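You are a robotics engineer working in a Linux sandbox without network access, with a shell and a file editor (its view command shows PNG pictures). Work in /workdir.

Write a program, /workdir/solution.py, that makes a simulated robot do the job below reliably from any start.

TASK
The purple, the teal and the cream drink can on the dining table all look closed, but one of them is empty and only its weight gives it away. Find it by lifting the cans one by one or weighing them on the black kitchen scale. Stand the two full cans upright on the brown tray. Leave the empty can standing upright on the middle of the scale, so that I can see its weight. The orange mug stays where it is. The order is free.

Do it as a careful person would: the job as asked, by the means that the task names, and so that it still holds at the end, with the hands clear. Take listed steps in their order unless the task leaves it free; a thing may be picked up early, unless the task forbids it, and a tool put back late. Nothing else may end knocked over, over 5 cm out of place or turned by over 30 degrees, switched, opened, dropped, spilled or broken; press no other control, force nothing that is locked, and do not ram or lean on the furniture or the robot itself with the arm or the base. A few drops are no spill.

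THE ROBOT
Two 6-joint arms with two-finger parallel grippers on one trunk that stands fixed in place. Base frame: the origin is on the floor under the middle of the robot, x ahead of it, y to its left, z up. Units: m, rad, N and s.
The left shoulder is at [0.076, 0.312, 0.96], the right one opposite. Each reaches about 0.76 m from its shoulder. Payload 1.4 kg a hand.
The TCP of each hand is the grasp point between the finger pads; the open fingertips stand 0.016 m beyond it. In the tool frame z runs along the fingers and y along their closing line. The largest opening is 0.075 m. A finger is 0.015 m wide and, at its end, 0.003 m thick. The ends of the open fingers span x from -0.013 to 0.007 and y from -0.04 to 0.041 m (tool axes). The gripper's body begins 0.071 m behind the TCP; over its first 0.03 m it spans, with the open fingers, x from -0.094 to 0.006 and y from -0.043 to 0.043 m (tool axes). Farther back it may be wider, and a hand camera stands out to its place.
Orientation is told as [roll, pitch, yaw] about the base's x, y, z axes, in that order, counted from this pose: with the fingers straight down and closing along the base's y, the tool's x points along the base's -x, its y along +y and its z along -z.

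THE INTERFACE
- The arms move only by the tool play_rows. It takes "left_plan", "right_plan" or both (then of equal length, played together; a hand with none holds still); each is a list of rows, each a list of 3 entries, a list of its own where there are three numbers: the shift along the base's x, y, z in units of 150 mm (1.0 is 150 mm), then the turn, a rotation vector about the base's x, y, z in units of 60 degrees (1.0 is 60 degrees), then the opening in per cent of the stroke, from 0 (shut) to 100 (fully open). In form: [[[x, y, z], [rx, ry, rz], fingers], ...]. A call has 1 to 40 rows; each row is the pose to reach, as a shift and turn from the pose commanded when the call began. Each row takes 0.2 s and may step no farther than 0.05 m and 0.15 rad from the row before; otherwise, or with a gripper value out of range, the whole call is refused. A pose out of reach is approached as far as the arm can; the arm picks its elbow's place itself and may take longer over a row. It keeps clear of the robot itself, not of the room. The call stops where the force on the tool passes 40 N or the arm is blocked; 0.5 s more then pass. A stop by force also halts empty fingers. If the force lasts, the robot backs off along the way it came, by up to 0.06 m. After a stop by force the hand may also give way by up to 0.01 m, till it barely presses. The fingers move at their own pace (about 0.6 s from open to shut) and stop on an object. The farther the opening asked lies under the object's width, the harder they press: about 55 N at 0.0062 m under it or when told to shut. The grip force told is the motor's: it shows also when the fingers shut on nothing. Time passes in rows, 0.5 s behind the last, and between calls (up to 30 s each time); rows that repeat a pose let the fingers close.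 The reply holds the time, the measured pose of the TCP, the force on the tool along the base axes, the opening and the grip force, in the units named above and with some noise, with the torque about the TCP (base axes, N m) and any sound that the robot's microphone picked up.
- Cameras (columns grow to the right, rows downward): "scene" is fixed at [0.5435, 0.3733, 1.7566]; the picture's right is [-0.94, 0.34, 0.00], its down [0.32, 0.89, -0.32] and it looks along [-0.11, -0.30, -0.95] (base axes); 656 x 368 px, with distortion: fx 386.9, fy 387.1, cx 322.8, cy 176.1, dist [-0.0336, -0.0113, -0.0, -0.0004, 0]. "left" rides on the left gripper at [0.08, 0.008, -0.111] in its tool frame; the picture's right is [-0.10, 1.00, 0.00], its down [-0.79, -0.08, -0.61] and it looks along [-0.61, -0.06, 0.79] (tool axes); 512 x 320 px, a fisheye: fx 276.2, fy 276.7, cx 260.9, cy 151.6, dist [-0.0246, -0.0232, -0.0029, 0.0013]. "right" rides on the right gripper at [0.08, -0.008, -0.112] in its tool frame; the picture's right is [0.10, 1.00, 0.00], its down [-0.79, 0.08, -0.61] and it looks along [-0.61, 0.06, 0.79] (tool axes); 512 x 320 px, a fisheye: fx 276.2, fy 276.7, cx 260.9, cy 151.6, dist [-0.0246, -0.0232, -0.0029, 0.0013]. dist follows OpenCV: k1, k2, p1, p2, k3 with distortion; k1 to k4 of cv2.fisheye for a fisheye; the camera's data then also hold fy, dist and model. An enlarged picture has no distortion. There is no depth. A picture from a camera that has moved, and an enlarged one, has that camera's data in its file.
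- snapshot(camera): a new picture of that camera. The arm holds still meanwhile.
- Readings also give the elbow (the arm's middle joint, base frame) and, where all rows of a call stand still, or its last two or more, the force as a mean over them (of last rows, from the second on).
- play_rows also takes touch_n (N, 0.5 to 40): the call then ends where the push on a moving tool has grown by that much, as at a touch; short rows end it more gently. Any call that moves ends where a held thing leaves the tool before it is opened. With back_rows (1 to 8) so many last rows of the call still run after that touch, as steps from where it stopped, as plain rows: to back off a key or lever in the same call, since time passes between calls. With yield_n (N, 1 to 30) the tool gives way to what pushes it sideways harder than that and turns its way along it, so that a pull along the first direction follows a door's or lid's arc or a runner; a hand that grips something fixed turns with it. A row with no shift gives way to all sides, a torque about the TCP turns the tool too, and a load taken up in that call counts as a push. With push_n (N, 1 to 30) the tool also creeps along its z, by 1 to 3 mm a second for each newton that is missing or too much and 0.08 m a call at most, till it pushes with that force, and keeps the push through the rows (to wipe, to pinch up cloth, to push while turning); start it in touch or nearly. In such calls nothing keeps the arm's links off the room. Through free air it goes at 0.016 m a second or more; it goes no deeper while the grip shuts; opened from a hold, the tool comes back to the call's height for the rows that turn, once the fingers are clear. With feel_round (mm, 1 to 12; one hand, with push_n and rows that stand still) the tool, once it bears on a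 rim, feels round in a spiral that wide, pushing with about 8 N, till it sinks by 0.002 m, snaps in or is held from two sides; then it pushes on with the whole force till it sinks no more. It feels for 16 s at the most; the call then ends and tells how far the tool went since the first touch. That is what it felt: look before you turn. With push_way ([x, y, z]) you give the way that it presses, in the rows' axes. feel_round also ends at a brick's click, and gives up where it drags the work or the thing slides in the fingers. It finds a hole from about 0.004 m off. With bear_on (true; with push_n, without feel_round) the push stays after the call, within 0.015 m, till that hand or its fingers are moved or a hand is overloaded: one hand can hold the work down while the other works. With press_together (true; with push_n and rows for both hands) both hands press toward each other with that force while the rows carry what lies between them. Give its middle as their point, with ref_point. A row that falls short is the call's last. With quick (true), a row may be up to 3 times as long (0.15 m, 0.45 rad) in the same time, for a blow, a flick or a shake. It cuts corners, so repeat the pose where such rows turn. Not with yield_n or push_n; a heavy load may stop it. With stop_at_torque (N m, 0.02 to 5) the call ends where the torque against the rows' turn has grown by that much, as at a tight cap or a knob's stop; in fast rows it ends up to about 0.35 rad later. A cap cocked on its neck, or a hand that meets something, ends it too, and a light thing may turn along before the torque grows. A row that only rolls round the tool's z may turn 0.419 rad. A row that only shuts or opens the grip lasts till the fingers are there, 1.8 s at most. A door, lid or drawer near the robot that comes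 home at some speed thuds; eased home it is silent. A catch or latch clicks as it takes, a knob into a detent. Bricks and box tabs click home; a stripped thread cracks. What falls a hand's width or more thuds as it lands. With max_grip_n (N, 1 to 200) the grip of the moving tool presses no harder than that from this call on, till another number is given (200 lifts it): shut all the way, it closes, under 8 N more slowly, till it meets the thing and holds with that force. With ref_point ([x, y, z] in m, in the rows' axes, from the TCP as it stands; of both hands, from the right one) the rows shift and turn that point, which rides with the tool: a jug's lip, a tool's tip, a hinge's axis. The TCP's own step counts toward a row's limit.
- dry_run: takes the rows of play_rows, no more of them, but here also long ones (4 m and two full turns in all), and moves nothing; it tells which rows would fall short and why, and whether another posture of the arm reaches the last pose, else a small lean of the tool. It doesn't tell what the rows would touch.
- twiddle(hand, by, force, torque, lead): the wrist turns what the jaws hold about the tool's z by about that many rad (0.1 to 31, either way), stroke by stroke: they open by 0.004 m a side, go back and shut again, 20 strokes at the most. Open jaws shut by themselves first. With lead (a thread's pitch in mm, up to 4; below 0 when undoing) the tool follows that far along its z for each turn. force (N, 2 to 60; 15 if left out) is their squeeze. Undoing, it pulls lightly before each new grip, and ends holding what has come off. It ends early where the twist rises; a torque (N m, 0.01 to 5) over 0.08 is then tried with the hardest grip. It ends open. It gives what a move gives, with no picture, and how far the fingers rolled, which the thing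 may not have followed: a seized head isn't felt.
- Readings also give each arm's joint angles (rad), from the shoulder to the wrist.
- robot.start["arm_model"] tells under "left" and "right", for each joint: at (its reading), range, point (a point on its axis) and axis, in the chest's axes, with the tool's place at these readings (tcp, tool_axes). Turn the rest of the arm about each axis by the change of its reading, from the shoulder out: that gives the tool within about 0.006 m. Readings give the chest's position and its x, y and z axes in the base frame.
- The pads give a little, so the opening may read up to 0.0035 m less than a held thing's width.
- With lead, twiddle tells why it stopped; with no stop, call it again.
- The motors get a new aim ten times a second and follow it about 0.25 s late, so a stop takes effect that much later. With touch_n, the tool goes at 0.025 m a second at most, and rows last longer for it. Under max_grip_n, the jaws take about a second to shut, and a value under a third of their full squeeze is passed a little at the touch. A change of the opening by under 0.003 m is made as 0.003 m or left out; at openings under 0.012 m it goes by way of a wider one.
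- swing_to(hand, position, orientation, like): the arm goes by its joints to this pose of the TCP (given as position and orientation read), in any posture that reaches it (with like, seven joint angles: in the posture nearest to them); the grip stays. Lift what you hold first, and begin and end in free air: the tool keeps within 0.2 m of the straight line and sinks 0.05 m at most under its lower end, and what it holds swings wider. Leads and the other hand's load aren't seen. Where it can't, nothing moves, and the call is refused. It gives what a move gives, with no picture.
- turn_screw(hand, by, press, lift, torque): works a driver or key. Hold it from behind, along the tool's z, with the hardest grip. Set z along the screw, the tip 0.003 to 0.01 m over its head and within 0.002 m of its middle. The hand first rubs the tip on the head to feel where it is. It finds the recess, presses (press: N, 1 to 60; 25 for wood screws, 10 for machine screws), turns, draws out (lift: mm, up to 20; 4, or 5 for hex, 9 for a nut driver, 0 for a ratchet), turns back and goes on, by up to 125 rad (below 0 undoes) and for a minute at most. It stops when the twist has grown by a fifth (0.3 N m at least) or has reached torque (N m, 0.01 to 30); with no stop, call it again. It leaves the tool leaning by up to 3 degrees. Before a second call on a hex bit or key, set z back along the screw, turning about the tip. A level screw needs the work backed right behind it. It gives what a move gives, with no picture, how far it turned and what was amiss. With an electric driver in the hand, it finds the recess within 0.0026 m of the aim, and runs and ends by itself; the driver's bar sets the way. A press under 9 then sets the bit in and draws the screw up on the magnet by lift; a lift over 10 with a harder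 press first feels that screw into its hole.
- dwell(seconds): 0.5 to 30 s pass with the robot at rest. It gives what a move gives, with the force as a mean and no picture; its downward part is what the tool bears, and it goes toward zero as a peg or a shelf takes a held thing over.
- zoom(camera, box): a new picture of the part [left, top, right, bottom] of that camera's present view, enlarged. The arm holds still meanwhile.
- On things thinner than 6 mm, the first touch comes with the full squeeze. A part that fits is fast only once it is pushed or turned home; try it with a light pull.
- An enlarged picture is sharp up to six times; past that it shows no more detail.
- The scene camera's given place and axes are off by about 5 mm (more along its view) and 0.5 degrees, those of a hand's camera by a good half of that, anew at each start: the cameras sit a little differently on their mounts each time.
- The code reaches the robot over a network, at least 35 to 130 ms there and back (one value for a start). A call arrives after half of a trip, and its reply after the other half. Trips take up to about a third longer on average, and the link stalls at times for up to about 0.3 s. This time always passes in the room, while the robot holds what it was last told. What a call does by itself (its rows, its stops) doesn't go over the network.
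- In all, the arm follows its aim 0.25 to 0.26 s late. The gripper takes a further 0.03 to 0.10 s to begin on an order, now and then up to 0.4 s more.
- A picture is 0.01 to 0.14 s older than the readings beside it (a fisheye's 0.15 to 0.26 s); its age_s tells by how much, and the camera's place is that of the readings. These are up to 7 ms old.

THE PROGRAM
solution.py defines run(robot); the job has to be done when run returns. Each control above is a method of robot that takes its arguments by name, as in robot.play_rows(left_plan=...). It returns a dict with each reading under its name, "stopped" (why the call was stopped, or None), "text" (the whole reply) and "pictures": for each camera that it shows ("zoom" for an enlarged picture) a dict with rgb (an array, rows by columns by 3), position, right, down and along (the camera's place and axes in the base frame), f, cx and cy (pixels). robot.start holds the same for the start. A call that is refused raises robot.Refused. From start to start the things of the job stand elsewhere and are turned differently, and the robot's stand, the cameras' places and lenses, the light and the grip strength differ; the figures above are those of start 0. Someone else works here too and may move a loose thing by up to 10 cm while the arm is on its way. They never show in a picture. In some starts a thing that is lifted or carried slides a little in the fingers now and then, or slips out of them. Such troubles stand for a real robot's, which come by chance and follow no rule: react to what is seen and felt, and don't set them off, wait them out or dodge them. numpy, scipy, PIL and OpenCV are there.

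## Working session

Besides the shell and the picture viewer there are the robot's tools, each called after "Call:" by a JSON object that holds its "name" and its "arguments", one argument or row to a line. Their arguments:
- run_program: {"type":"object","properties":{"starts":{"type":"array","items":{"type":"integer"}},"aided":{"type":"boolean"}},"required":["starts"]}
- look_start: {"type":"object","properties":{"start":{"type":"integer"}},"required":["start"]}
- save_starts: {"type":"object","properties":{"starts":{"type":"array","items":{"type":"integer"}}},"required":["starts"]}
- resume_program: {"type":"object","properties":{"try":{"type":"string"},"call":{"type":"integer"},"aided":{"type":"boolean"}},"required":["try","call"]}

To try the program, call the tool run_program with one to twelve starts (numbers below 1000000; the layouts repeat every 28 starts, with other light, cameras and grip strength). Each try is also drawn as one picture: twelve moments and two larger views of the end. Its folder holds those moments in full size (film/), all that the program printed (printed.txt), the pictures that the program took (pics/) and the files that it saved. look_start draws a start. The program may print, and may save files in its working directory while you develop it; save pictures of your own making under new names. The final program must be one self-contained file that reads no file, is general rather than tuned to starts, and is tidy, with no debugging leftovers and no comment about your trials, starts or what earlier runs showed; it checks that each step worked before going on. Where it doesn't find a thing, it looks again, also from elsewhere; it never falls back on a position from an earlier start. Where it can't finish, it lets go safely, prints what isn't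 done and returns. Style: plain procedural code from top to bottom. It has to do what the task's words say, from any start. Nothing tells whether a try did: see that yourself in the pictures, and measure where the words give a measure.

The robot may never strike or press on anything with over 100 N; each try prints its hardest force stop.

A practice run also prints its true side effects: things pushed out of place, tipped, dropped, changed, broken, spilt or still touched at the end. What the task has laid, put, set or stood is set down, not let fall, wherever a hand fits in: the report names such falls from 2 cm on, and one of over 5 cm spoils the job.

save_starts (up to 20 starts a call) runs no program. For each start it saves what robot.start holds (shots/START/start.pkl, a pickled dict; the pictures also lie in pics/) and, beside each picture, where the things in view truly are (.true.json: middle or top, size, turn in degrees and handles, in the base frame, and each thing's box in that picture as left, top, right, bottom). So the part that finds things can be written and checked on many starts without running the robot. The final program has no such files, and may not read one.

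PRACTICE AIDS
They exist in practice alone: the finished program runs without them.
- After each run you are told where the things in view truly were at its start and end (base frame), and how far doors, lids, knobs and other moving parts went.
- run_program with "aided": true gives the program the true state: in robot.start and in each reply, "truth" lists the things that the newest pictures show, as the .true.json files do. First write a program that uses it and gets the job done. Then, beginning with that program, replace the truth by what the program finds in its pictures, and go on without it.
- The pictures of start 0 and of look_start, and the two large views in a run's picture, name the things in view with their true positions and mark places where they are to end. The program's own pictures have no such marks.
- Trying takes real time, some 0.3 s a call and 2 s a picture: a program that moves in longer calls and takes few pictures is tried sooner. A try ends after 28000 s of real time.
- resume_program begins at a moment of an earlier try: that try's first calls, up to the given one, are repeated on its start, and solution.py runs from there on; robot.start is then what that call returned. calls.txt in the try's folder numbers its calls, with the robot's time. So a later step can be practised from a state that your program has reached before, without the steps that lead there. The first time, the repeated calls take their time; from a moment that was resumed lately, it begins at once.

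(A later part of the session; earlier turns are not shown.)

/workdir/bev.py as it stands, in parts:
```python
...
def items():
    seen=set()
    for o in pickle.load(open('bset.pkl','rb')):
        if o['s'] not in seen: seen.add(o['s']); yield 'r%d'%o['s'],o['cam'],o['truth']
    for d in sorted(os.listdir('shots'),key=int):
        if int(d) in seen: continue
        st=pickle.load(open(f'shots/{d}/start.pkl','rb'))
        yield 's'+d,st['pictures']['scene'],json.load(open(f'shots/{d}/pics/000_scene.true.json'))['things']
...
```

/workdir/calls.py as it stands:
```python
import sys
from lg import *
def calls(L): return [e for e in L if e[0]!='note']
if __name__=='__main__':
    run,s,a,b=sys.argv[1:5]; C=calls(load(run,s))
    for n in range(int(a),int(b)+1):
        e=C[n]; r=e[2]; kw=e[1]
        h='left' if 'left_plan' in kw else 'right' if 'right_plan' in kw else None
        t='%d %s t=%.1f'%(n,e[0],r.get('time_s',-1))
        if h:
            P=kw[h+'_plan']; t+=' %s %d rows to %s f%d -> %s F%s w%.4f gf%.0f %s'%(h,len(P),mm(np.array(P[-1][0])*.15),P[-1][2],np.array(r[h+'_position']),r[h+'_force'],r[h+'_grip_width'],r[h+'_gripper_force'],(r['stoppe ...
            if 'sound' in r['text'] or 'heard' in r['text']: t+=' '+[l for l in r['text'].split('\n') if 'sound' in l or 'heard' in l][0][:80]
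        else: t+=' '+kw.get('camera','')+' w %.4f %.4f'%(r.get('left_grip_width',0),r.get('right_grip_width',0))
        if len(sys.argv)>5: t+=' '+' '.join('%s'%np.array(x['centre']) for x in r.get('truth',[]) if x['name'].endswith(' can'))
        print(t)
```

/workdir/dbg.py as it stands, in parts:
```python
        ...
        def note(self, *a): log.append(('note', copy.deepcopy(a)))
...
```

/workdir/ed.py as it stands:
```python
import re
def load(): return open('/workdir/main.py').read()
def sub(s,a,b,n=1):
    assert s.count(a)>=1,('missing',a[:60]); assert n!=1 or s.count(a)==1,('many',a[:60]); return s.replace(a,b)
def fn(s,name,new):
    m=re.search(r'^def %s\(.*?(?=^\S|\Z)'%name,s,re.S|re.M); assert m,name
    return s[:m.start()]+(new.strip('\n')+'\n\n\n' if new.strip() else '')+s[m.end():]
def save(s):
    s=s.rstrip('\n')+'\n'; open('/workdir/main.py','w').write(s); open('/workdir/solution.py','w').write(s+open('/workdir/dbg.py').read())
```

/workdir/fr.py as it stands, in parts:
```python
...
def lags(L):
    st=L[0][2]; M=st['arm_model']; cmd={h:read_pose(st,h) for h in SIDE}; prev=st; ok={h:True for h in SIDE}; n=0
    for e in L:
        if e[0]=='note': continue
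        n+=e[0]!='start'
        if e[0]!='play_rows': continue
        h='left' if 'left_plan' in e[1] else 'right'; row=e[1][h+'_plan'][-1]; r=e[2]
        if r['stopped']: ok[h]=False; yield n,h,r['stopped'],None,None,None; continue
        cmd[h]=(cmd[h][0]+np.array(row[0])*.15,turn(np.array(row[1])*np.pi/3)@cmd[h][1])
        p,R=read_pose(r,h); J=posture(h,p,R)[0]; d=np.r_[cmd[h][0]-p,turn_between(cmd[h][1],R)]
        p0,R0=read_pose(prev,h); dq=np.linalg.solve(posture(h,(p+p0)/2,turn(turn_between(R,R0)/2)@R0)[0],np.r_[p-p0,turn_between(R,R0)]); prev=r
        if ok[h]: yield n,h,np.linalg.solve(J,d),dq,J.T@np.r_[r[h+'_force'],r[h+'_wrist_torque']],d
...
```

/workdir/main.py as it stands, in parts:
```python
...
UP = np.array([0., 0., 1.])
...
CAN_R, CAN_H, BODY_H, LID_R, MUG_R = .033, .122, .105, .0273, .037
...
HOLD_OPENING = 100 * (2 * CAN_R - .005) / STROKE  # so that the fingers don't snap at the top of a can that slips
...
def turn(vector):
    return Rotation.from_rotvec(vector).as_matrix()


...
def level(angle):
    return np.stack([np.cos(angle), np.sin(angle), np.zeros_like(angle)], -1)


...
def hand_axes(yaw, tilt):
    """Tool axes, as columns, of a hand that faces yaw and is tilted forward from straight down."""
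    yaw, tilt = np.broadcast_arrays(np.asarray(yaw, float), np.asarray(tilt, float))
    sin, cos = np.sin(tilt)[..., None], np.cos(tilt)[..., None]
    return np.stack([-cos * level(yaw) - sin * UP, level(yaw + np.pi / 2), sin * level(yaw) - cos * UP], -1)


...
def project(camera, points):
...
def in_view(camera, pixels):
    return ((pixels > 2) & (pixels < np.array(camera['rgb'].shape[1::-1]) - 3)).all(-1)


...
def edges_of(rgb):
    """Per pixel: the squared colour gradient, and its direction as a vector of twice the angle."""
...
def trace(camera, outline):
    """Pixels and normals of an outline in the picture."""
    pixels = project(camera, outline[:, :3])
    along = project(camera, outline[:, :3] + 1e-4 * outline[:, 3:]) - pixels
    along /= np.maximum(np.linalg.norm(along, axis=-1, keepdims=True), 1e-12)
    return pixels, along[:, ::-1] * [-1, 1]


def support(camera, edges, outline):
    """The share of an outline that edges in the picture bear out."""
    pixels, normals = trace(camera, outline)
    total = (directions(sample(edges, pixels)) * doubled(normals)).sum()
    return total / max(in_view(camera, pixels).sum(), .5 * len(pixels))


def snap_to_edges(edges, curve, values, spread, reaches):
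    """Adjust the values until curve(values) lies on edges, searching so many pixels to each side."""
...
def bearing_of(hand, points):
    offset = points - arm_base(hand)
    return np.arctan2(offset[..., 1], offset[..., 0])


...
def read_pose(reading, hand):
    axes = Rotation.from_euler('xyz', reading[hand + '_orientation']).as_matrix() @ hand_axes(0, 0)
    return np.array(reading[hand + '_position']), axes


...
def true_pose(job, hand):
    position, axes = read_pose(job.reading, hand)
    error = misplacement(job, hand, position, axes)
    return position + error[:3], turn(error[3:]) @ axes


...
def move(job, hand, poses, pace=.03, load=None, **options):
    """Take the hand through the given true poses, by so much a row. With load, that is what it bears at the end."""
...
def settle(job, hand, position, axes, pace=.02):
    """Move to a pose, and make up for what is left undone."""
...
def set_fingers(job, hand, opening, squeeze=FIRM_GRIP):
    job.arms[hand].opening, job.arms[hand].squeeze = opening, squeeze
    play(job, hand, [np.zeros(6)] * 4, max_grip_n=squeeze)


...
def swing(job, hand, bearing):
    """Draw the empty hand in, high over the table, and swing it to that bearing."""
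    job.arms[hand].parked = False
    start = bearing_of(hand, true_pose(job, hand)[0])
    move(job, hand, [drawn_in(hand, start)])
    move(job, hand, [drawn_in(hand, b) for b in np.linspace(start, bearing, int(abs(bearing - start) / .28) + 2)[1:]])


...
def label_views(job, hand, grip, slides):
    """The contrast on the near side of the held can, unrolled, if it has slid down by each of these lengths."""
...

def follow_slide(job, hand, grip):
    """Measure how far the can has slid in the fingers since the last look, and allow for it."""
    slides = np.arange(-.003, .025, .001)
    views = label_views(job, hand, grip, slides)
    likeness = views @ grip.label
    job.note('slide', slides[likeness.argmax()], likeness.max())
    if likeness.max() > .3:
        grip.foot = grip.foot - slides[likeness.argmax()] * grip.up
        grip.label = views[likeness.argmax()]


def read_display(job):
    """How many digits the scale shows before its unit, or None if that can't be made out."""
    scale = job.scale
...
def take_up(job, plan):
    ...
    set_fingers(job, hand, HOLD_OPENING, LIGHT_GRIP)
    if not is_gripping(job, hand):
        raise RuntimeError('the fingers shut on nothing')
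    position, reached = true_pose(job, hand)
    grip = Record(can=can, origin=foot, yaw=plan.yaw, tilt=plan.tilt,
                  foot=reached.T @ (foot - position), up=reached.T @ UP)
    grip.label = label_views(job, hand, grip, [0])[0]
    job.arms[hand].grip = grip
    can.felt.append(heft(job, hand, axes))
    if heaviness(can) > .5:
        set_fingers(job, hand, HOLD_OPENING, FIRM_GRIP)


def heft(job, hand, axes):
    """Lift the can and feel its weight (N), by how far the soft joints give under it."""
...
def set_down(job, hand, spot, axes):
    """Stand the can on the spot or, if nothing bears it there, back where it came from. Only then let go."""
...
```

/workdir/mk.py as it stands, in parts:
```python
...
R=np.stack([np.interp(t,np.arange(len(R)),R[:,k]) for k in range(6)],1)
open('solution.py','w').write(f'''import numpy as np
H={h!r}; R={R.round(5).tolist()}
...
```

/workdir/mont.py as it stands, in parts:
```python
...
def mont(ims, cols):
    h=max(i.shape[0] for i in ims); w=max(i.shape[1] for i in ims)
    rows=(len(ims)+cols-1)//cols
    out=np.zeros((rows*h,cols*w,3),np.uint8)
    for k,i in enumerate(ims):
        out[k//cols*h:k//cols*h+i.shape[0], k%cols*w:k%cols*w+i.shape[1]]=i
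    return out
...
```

```bash
cd /workdir && cat > e16.py <<'E'
from ed import *
s=load()
s=fn(s,'follow_slide','''
def follow_slide(job, hand, grip):
    """Measure how far the can has slid in the fingers since the last look, and allow for it."""
    slides = np.arange(-.003, .028, .001)
    views = label_views(job, hand, grip, slides)
    likeness = views @ grip.label
    job.note('slide', slides[likeness.argmax()], likeness.max())
    if likeness.max() < .18:
        return 0.
    grip.foot = grip.foot - slides[likeness.argmax()] * grip.up
    grip.label = views[likeness.argmax()]
    return slides[likeness.argmax()]
''')
s=sub(s,"""    can.felt.append(heft(job, hand, axes))
""","""    weight = heft(job, hand, axes)
    if follow_slide(job, hand, grip) > .012:
        set_down(job, hand, foot, axes)
        raise RuntimeError('the can slid in the fingers as it was lifted')
    can.felt.append(weight)
""")
save(s)
E
python e16.py; ls runs/032_start207/pics | grep png | sed -n 20,60p | tr '\n' ' '; cat dbg.py; cat mont.py | head -20
```

```text
049_zoom.png 050_zoom.png 057_left.png 059_left.png 065_left.png 070_scene.png 071_zoom.png 072_zoom.png 074_left.png 077_left.png 089_scene.png 090_zoom.png 091_zoom.png 092_zoom.png 093_zoom.png 094_zoom.png 095_zoom.png 096_zoom.png 097_zoom.png 098_zoom.png 099_zoom.png 100_zoom.png 101_zoom.png 102_zoom.png 103_zoom.png 104_zoom.png 105_zoom.png 106_zoom.png 107_zoom.png 108_zoom.png 109_zoom.png 110_zoom.png 111_zoom.png 112_zoom.png 113_zoom.png 114_zoom.png 115_zoom.png 116_zoom.png 121_left.png 129_right.png 137_left.png 

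# ================= practice wrapper
_run = run
def run(robot):
    import pickle, traceback, copy
    log = []
    class Spy:
        start = robot.start
        Refused = robot.Refused
        def note(self, *a): log.append(('note', copy.deepcopy(a)))
        def __getattr__(self, name):
            def call(**kw):
                r = getattr(robot, name)(**kw); log.append((name, kw, r)); return r
            return call
    log.append(('start', {}, robot.start))
    try: _run(Spy())
    except Exception: print(traceback.format_exc()[-900:])
    finally: pickle.dump(log, open('log.pkl', 'wb'))
import pickle, sys, numpy as np, cv2
def mont(ims, cols):
    h=max(i.shape[0] for i in ims); w=max(i.shape[1] for i in ims)
    rows=(len(ims)+cols-1)//cols
    out=np.zeros((rows*h,cols*w,3),np.uint8)
    for k,i in enumerate(ims):
        out[k//cols*h:k//cols*h+i.shape[0], k%cols*w:k%cols*w+i.shape[1]]=i
    return out
if __name__=='__main__':
  for b in range(0,40,9):
    ims=[]
    for s in range(b,min(b+9,40)):
        d=pickle.load(open(f'shots/{s}/start.pkl','rb'))
        im=d['pictures']['scene']['rgb'][:,:,::-1].copy()
        cv2.putText(im,str(s),(5,25),0,0.9,(0,0,255),2)
        ims.append(im)
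    cv2.imwrite(f'pics/m{b}.png',mont(ims,3))
```

```bash
cd /workdir && sed -n 64,78p runs/032_start207/calls.txt; python - <<'E'
from calls import *
from main import *
from mont import mont
L=load(32,207); C=calls(L)
ims=[]
for n in range(70,123):
    e=C[n]
    if e[0] in('zoom','snapshot'):
        for k,c in e[2]['pictures'].items():
            p=project(c,np.array([.446,.09,.78]))
            if in_view(c,p):
                r=int(.1*c['f']/np.linalg.norm(c['position']-[.446,.09,.78]))
                im=cv2.getRectSubPix(c['rgb'],(2*r,2*r),tuple(map(float,p)))
                ims.append(cv2.resize(im[:,:,::-1],(300,300),interpolation=cv2.INTER_CUBIC)); print(n,k,r)
cv2.imwrite('pics/lying.png',mont(ims[:12],4))
E
```

```text
64 98.3 s play_rows
65 99.9 s play_rows
66 101.4 s play_rows
67 102.8 s play_rows
68 104.3 s play_rows
69 105.4 s play_rows
70 107.6 s play_rows
71 111.2 s play_rows
72 111.2 s snapshot
73 112.0 s zoom
74 112.0 s zoom
75 112.1 s zoom
76 112.4 s zoom
77 112.5 s zoom
78 112.6 s zoom
72 scene 37
73 zoom 172
74 zoom 169
81 zoom 60
84 zoom 172
86 zoom 57
89 zoom 170
95 zoom 167
96 zoom 63
97 zoom 169
99 zoom 167
103 left 63
109 right 55
115 left 65
121 right 55
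```

View /workdir/pics/lying.png

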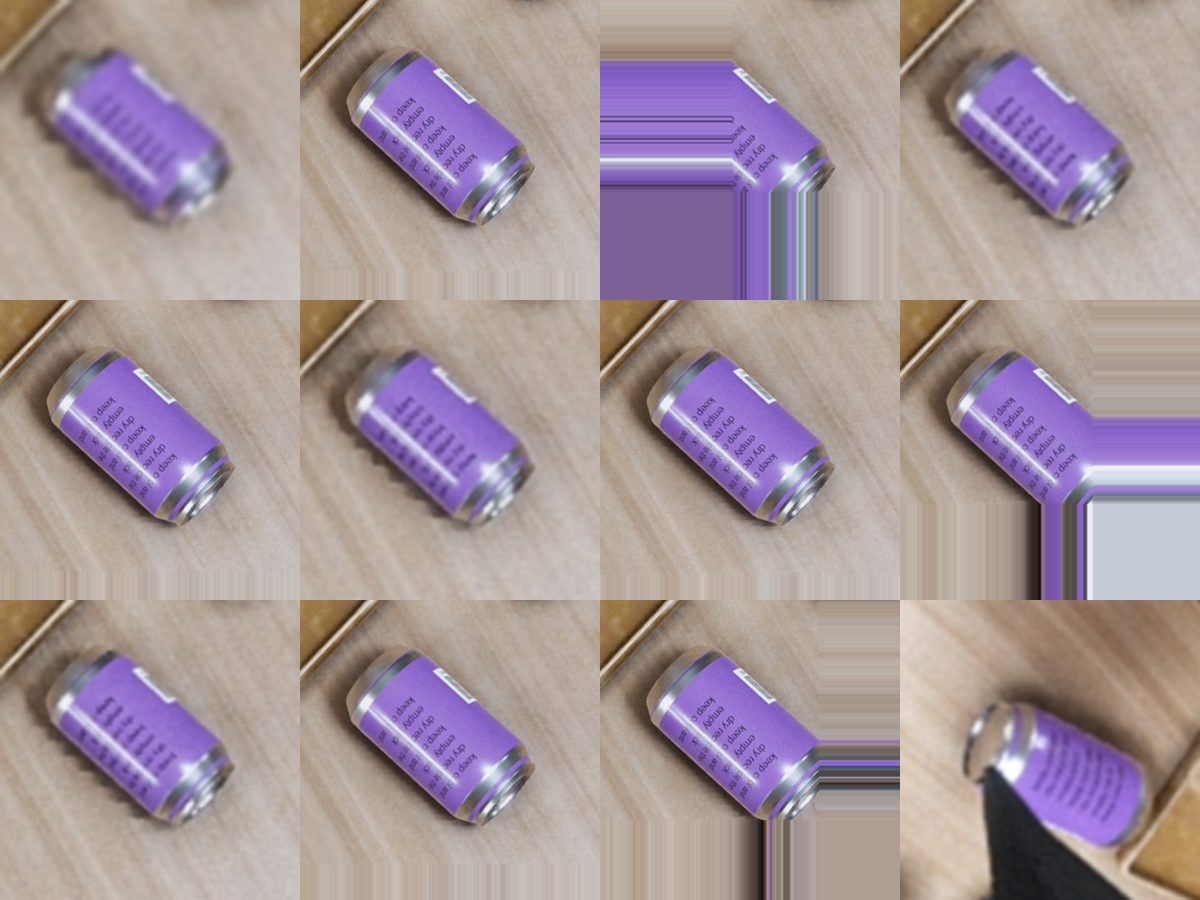

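```bash
cd /workdir && cat > ly.py <<'E'
from calls import *
from main import *
def lying_outline(centre, up, eye):
    side = np.cross(up, eye - centre); side /= np.linalg.norm(side)
    front = np.cross(side, up)
    along = np.linspace(-.044, .044, 36)[:, None]
    parts = [np.hstack([centre + along*up + s*CAN_R*side, up + 0*along]) for s in (-1,1)]
    a = np.linspace(-1.1,1.1,16)[:,None]
    for at,r in ((-.045,CAN_R),(.044,CAN_R),(.0525,.0297),(.061,LID_R)):
        parts.append(np.hstack([centre + at*up + r*(np.cos(a)*front + np.sin(a)*side), np.cos(a)*side - np.sin(a)*front]))
    return np.vstack(parts)
if __name__=='__main__':
    L=load(32,207); C=calls(L)
    cam=C[84][2]['pictures']['zoom']; ed=edges_of(cam['rgb']); res=[]
    for yaw in np.radians(np.arange(0,360,10)):
        f=lambda v: lying_outline(np.array([.446+v[0],.09+v[1],.78]),level(np.float64(yaw+v[2])),cam['position'])
        v=snap_to_edges(ed,lambda v:trace(cam,f(v)),[0,0,0],np.array([.005,.005,.1]),(16,12,8,6,4,3))
        res.append((support(cam,ed,f(v)),np.degrees(yaw+v[2]),v[:2]))
    for r in sorted(res,key=lambda r:-r[0])[:8]: print(r)
    print([e[1][-1].tolist() for e in L if e[0]=='note' and e[1][0]=='sighted'][-1])
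    print({k:v for k,v in C[0][2].items() if k.endswith('position') or k.endswith('orientation')})
    for e in L:
        if e[0]=='note' and e[1][0]=='confirm' and e[1][1]: print(e[1][1])
    print(C[0][2]['arm_model']['left'])
E
python ly.py
```

```text
(np.float64(0.732554586201173), np.float64(16.063476092877888), array([ 0.003, -0.002]))
(np.float64(0.7313073883976072), np.float64(16.108224651211636), array([ 0.003, -0.002]))
(np.float64(0.7295821638936905), np.float64(16.151310844263442), array([ 0.003, -0.002]))
(np.float64(0.5978797117421026), np.float64(21.059232700489197), array([ 0.002, -0.   ]))
(np.float64(0.5764854826243946), np.float64(196.14950483899653), array([ 0.003, -0.002]))
(np.float64(0.5763941368962248), np.float64(196.18091026759743), array([ 0.003, -0.002]))
(np.float64(0.44066366067095175), np.float64(201.55686463072215), array([ 0.002, -0.   ]))
(np.float64(0.4207740728265804), np.float64(26.225420178343004), array([0.002, 0.   ]))
[-0.0026872443402261186, 0.007094290710271527, 0.0033638844075787834, 0.01620239114971918, 0.03352192665779978, -0.029437950934683925, 0.003963710509057255, 0.00856931803625652, 0.0018092446900488173]
{'left_position': [0.3103, 0.1223, 0.971], 'left_orientation': [-0.013, 0.0, 0.0], 'right_position': [0.3123, -0.129, 0.9745], 'right_orientation': [0.007, -0.022, 0.002], 'chest position': [0.0, 0.0001, 0.9599]}
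namespace(centre=array([ 0.593, -0.113,  0.765]), yaw=np.float64(1.567555323673386), half=array([0.11 , 0.085]))
namespace(centre=array([0.663, 0.169, 0.769]), yaw=np.float64(0.25820396564530396), half=array([0.12, 0.07]))
{'at': [0.53843, 0.26773, 0.0, 1.55544, 1.31214, 1.5612, 0.53826], 'range': [[-2.58309, 3.01942], [-1.53589, 2.05949], [0.0, 0.0], [0.03491, 3.05433], [-1.53589, 1.53589], [0.03491, 3.10669], [-2.05949, 2.05949]], 'point': [[0.06, 0.3, -0.0409], [0.0772, 0.2897, 0.0], [0.0772, 0.2897, 0.0], [0.1371, 0.2539, 0.2546], [0.3536, 0.1246, 0.2516], [0.388, 0.1041, 0.1778], [0.3541, 0.124, 0.1423]], 'axis': [[0.0, 0.0, -1.0], [0.5127, 0.8585, 0.0], [0.0, 0.0, 0.0], [0.5127, 0.8585, 0.0], [0.5127, 0.8585, 0.0], [0.8585, -0.5127, 0.0065], [-0.0007, 0.0115, 0.9999]], 'slides': [False, False, False, False, False, False, False], 'tcp': [0.3102, 0.1225, 0.0112], 'tool_axes': [[-1.0, 0.0001, -0.0007], [0.0001, 0.9999, -0.0115], [0.0007, -0.0115, -0.9999]]}
```

```bash
cd /workdir && python - <<'E'
from ly import *
from mont import mont
C=calls(load(32,207)); ims=[]
for n,k,c0 in ((84,'zoom',[.449,.088,.78]),(109,'right',[.446,.09,.78]),(115,'left',[.446,.09,.78]),(121,'right',[.446,.09,.78]),(103,'left',[.446,.09,.78]),(22,'left',[.33,.115,.81])):
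    c=C[n][2]['pictures'][k]; p=project(c,np.array(c0)); r=int(.095*c['f']/np.linalg.norm(c['position']-c0))
    im=cv2.getRectSubPix(c['rgb'],(2*r,2*r),tuple(map(float,p)))
    ims.append(cv2.resize(im[:,:,::-1],(420,420),interpolation=cv2.INTER_CUBIC)); print(c['position'])
cv2.imwrite('pics/lying2.png',mont(ims,3))
E
```

```text
[0.26  0.1   1.827]
[ 0.2   -0.148  1.135]
[0.24  0.196 1.136]
[ 0.238 -0.196  1.137]
[0.205 0.145 1.138]
[0.236 0.261 0.866]
```

View /workdir/pics/lying2.png

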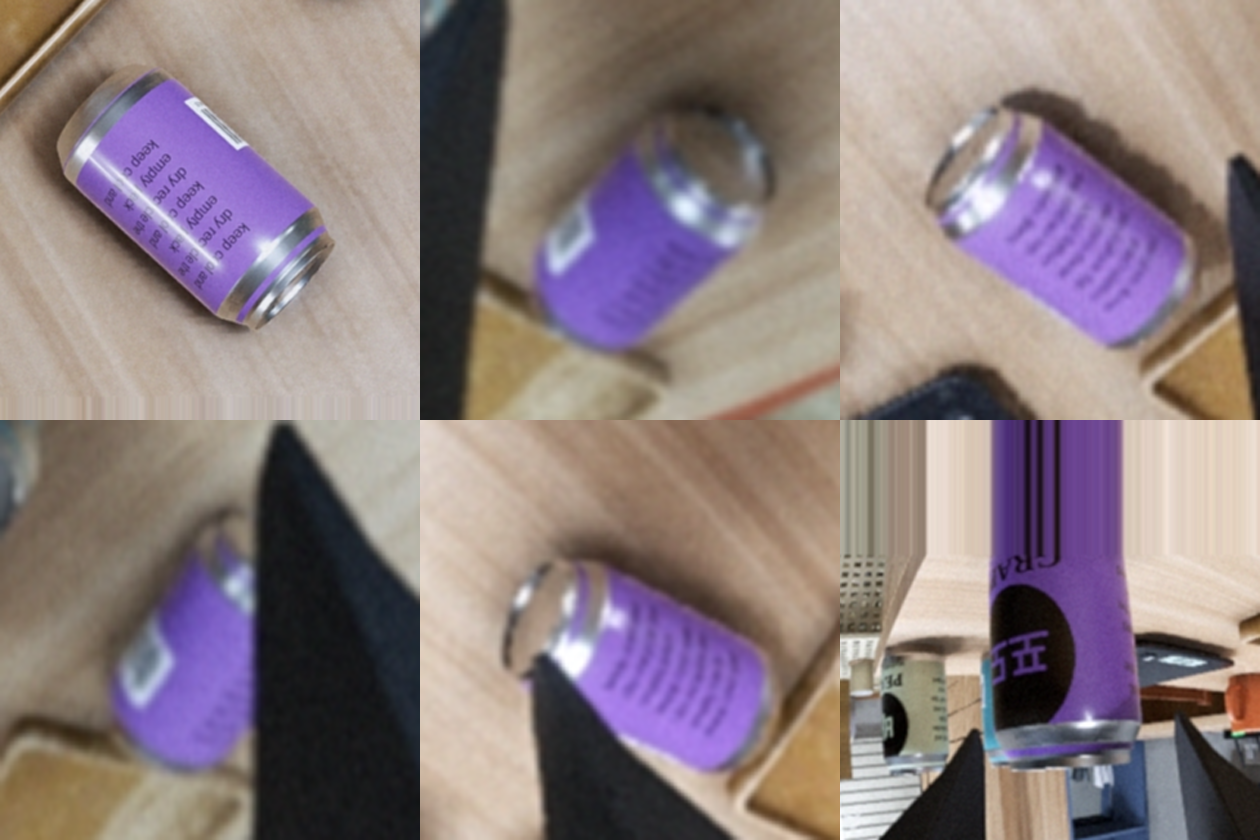

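```bash
cd /workdir && cat > mk2.py <<'E'
import sys
sq,t0,t1,gh=map(float,sys.argv[1:5])
open('solution.py','w').write(open('main.py').read().replace('def run(robot)','def run0(robot)')+f'''

def run(robot):
    class R:
        start=dict(left_position=[0.3103, 0.1223, 0.971],left_orientation=[-0.013, 0.0, 0.0]); Refused=robot.Refused
        play_rows=staticmethod(robot.play_rows); dwell=staticmethod(robot.dwell)
    err=np.array([-0.0027,0.0071,0.0034,0.0162,0.0335,-0.0294,0.0040,0.0086,0.0018])
    job=Record(robot=R,reading=robot.start,arms=dict(left=Record(opening=100,squeeze=0,grip=None,load=0.,heading=0,parked=True,looks=[],errors=err)),note=lambda *a:0)
    def show(k):
        r=job.reading; p=true_pose(job,'left')[0]
        t=min([t for t in r['truth'] if t['name'].endswith(' can')],key=lambda t:np.linalg.norm(t['centre']-p))
        print(k,p.round(3),r['left_grip_width'],r['left_gripper_force'],t['centre'],t['tilt'])
    a=level(np.radians(196.)); c=np.array([.449,.088,.78]); g=c+({gh}-.061)*a; yaw=np.radians(16.)
    ax=hand_axes(yaw,np.radians({t0}))
    swing(job,'left',bearing_of('left',g))
    move(job,'left',[(g+.17*UP,ax)]); settle(job,'left',g-.06*ax[:,2],ax); move(job,'left',[(g,ax)],.005); show('at')
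    set_fingers(job,'left',0,{sq}); show('grip')
    edge=c-.061*a-.026*UP; axis=np.cross(a,UP)
    for k in range(1,7):
        move(job,'left',[(edge+turn(axis*np.pi/2*s)@(g-edge)-.005*UP*min(1,4*s),hand_axes(yaw,np.radians({t0}+({t1}-{t0})*s))) for s in (k/6-1/12,k/6)],.004,load=1.8); show(k)
    set_fingers(job,'left',100); show('open')
''')
E
python mk2.py 7 20 20 .09
```

```text
(no output)
```

Call:
{"name": "resume_program", "arguments": {
  "try": "032_start207",
  "call": 71,
  "aided": true
}}

```text
start 207: the program ran to its end; ended at 142 s after 13 calls; force stops 0; side effects: drink can tipped; picture: runs/033_start207/film.png
truly, at the start (base frame, m): drink can middle [0.33, 0.115, 0.808], turned -107.0 degrees; amenity tray middle [0.65, 0.165, 0.758], turned -164.0 degrees; drink can middle [0.306, -0.124, 0.808], turned -111.0 degrees; empty can middle [0.403, -0.095, 0.808], turned 180.0 degrees; kitchen scale pan top [0.58, -0.131, 0.765], turned 180.0 degrees; kitchen scale tare button middle [0.525, -0.027, 0.766], slid to -0.0 (shut 0.0, open 0.002); kitchen scale middle [0.58, -0.113, 0.756], turned 180.0 degrees
truly, at the end (base frame, m): drink can middle [0.639, 0.142, 0.785], turned -74.0 degrees; amenity tray middle [0.65, 0.165, 0.758], turned -164.0 degrees; drink can middle [0.306, -0.124, 0.808], turned -111.0 degrees; empty can middle [0.403, -0.095, 0.808], turned 180.0 degrees; kitchen scale pan top [0.58, -0.131, 0.765], turned 180.0 degrees; kitchen scale tare button middle [0.525, -0.027, 0.766], slid to -0.0 (shut 0.0, open 0.002); kitchen scale middle [0.58, -0.113, 0.756], turned 180.0 degrees; mug middle [0.811, -0.093, 0.793], turned 180.0 degrees
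truly, parts that move: kitchen scale tare button slides from 0 (shut) to 2 (open) mm: -0 at the start, -0 to -0 on the way, -0 at the end
at [0.421 0.082 0.778] 0.075 0.1 [0.446, 0.09, 0.78] 90
grip [0.421 0.082 0.778] 0.0652 9.9 [0.446, 0.089, 0.78] 90
1 [0.427 0.084 0.794] 0.0652 10.1 [0.451, 0.09, 0.79] 77
2 [0.444 0.086 0.814] 0.0652 10.6 [0.467, 0.092, 0.803] 55
3 [0.465 0.093 0.834] 0.0651 9.5 [0.484, 0.097, 0.819] 39
4 [0.485 0.098 0.84 ] 0.0651 9.7 [0.504, 0.103, 0.825] 38
5 [0.508 0.105 0.847] 0.0651 9.7 [0.524, 0.109, 0.829] 28
6 [0.539 0.113 0.85 ] 0.0651 10.1 [0.549, 0.116, 0.831] 4
open [0.541 0.113 0.85 ] 0.075 0.1 [0.639, 0.142, 0.785] 90
```

```bash
cd /workdir && python - <<'E'
s=open('mk2.py').read()
a=s.index("    set_fingers(job,'left',0,{sq})"); b=s.index("''')")
s=s[:a]+"""    set_fingers(job,'left',0,7); set_fingers(job,'left',HOLD_OPENING,{sq}); show('grip')
    for k in range(1,5):
        move(job,'left',[(g+.025*k*UP,ax)],.005,load=min(3.5,1.2*k)); show(k)
    move(job,'left',[(g+.1*UP,hand_axes(yaw,np.radians({t1})))],.005); show('turned')
    set_fingers(job,'left',HOLD_OPENING,25); show('firm')
"""+s[b:]
open('mk2.py','w').write(s)
E
python mk2.py 5 45 25 .09
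```

```text
(no output)
```

Call:
{"name": "resume_program", "arguments": {
  "try": "032_start207",
  "call": 71,
  "aided": true
}}

```text
start 207: the program crashed; ended at 132 s after 9 calls; force stops 0; side effects: drink can tipped; picture: runs/034_start207/film.png
truly, at the start (base frame, m): drink can middle [0.33, 0.115, 0.808], turned -107.0 degrees; amenity tray middle [0.65, 0.165, 0.758], turned -164.0 degrees; drink can middle [0.306, -0.124, 0.808], turned -111.0 degrees; empty can middle [0.403, -0.095, 0.808], turned 180.0 degrees; kitchen scale pan top [0.58, -0.131, 0.765], turned 180.0 degrees; kitchen scale tare button middle [0.525, -0.027, 0.766], slid to -0.0 (shut 0.0, open 0.002); kitchen scale middle [0.58, -0.113, 0.756], turned 180.0 degrees
truly, at the end (base frame, m): drink can middle [0.427, 0.079, 0.78], turned -73.0 degrees; amenity tray middle [0.65, 0.165, 0.758], turned -164.0 degrees; drink can middle [0.306, -0.124, 0.808], turned -111.0 degrees; empty can middle [0.403, -0.095, 0.808], turned 180.0 degrees; kitchen scale pan top [0.58, -0.131, 0.765], turned 180.0 degrees; kitchen scale tare button middle [0.525, -0.027, 0.766], slid to -0.0 (shut 0.0, open 0.002); kitchen scale middle [0.58, -0.113, 0.756], turned 180.0 degrees; mug middle [0.811, -0.093, 0.793], turned 180.0 degrees
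truly, parts that move: kitchen scale tare button slides from 0 (shut) to 2 (open) mm: -0 at the start, -0 to -0 on the way, -0 at the end
at [0.422 0.08  0.78 ] 0.075 0.1 [0.446, 0.089, 0.78] 90
grip [0.423 0.08  0.78 ] 0.0652 5.1 [0.447, 0.087, 0.78] 90
1 [0.416 0.082 0.797] 0.0652 4.8 [0.44, 0.089, 0.79] 77
Traceback (most recent call last):
  File "solution.py", line 1147, in run
    move(job,'left',[(g+.025*k*UP,ax)],.005,load=min(3.5,1.2*k)); show(k)
    ~~~~^^^^^^^^^^^^^^^^^^^^^^^^^^^^^^^^^^^^^^^^^^^^^^^^^^^^^^^^
  File "solution.py", line 465, in move
    play(job, hand, (steps + lead(arm, effects, steps, arm.load if load is None else load))[1:], **options)
    ~~~~^^^^^^^^^^^^^^^^^^^^^^^^^^^^^^^^^^^^^^^^^^^^^^^^^^^^^^^^^^^^^^^^^^^^^^^^^^^^^^^^^^^^^^^^^^^^^^^^^^^
  File "solution.py", line 437, in play
    raise RuntimeError(f'the {hand} arm {stop}')
RuntimeError: the left arm stopped in row 7 (left hand): the held thing left the tool; the commanded pose is now the measured one
```

```bash
cd /workdir && python mk2.py 9 45 25 .09
```

```text
(no output)
```

Call:
{"name": "resume_program", "arguments": {
  "try": "032_start207",
  "call": 71,
  "aided": true
}}

```text
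start 207: the program ran to its end; ended at 137 s after 13 calls; force stops 0; side effects: drink can is still touched; picture: runs/035_start207/film.png
truly, at the start (base frame, m): drink can middle [0.33, 0.115, 0.808], turned -107.0 degrees; amenity tray middle [0.65, 0.165, 0.758], turned -164.0 degrees; drink can middle [0.306, -0.124, 0.808], turned -111.0 degrees; empty can middle [0.403, -0.095, 0.808], turned 180.0 degrees; kitchen scale pan top [0.58, -0.131, 0.765], turned 180.0 degrees; kitchen scale tare button middle [0.525, -0.027, 0.766], slid to -0.0 (shut 0.0, open 0.002); kitchen scale middle [0.58, -0.113, 0.756], turned 180.0 degrees
truly, at the end (base frame, m): drink can middle [0.434, 0.082, 0.859], turned -115.0 degrees; amenity tray middle [0.65, 0.165, 0.758], turned -164.0 degrees; drink can middle [0.306, -0.124, 0.808], turned -111.0 degrees; empty can middle [0.403, -0.095, 0.808], turned 180.0 degrees; kitchen scale pan top [0.58, -0.131, 0.765], turned 180.0 degrees; kitchen scale tare button middle [0.525, -0.027, 0.766], slid to -0.0 (shut 0.0, open 0.002); kitchen scale middle [0.58, -0.113, 0.756], turned 180.0 degrees
truly, parts that move: kitchen scale tare button slides from 0 (shut) to 2 (open) mm: -0 at the start, -0 to -0 on the way, -0 at the end
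at [0.423 0.077 0.781] 0.075 0.1 [0.449, 0.079, 0.78] 90
grip [0.425 0.075 0.781] 0.0652 9.6 [0.449, 0.081, 0.78] 90
1 [0.412 0.088 0.794] 0.0652 9.3 [0.435, 0.094, 0.787] 81
2 [0.423 0.079 0.831] 0.0652 10.0 [0.445, 0.085, 0.816] 61
3 [0.424 0.078 0.858] 0.0652 10.0 [0.446, 0.084, 0.842] 56
4 [0.422 0.08  0.881] 0.0652 9.0 [0.442, 0.086, 0.86] 47
turned [0.421 0.08  0.885] 0.0651 9.4 [0.434, 0.082, 0.859] 27
firm [0.421 0.079 0.885] 0.0651 24.8 [0.434, 0.082, 0.859] 27
```

```bash
cd /workdir && python mk2.py 7 25 5 .09
```

```text
(no output)
```

Call:
{"name": "resume_program", "arguments": {
  "try": "032_start207",
  "call": 71,
  "aided": true
}}

```text
start 207: the program ran to its end; ended at 137 s after 13 calls; force stops 0; side effects: drink can is still touched; picture: runs/036_start207/film.png
truly, at the start (base frame, m): drink can middle [0.33, 0.115, 0.808], turned -107.0 degrees; amenity tray middle [0.65, 0.165, 0.758], turned -164.0 degrees; drink can middle [0.306, -0.124, 0.808], turned -111.0 degrees; empty can middle [0.403, -0.095, 0.808], turned 180.0 degrees; kitchen scale pan top [0.58, -0.131, 0.765], turned 180.0 degrees; kitchen scale tare button middle [0.525, -0.027, 0.766], slid to -0.0 (shut 0.0, open 0.002); kitchen scale middle [0.58, -0.113, 0.756], turned 180.0 degrees
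truly, at the end (base frame, m): drink can middle [0.431, 0.081, 0.86], turned -99.0 degrees; amenity tray middle [0.65, 0.165, 0.758], turned -164.0 degrees; drink can middle [0.306, -0.124, 0.808], turned -111.0 degrees; empty can middle [0.403, -0.095, 0.808], turned 180.0 degrees; kitchen scale pan top [0.58, -0.131, 0.765], turned 180.0 degrees; kitchen scale tare button middle [0.525, -0.027, 0.766], slid to -0.0 (shut 0.0, open 0.002); kitchen scale middle [0.58, -0.113, 0.756], turned 180.0 degrees
truly, parts that move: kitchen scale tare button slides from 0 (shut) to 2 (open) mm: -0 at the start, -0 to -0 on the way, -0 at the end
at [0.425 0.078 0.781] 0.075 0.1 [0.446, 0.088, 0.78] 90
grip [0.423 0.08  0.78 ] 0.0652 9.6 [0.447, 0.087, 0.78] 90
1 [0.415 0.083 0.796] 0.0652 9.4 [0.438, 0.091, 0.79] 77
2 [0.423 0.079 0.833] 0.0652 10.0 [0.44, 0.085, 0.814] 36
3 [0.424 0.079 0.857] 0.0652 10.0 [0.44, 0.084, 0.837] 32
4 [0.422 0.08  0.879] 0.0651 9.0 [0.438, 0.085, 0.859] 30
turned [0.42  0.079 0.885] 0.0651 9.5 [0.43, 0.081, 0.861] 10
firm [0.421 0.079 0.885] 0.0651 24.2 [0.431, 0.081, 0.86] 10
```

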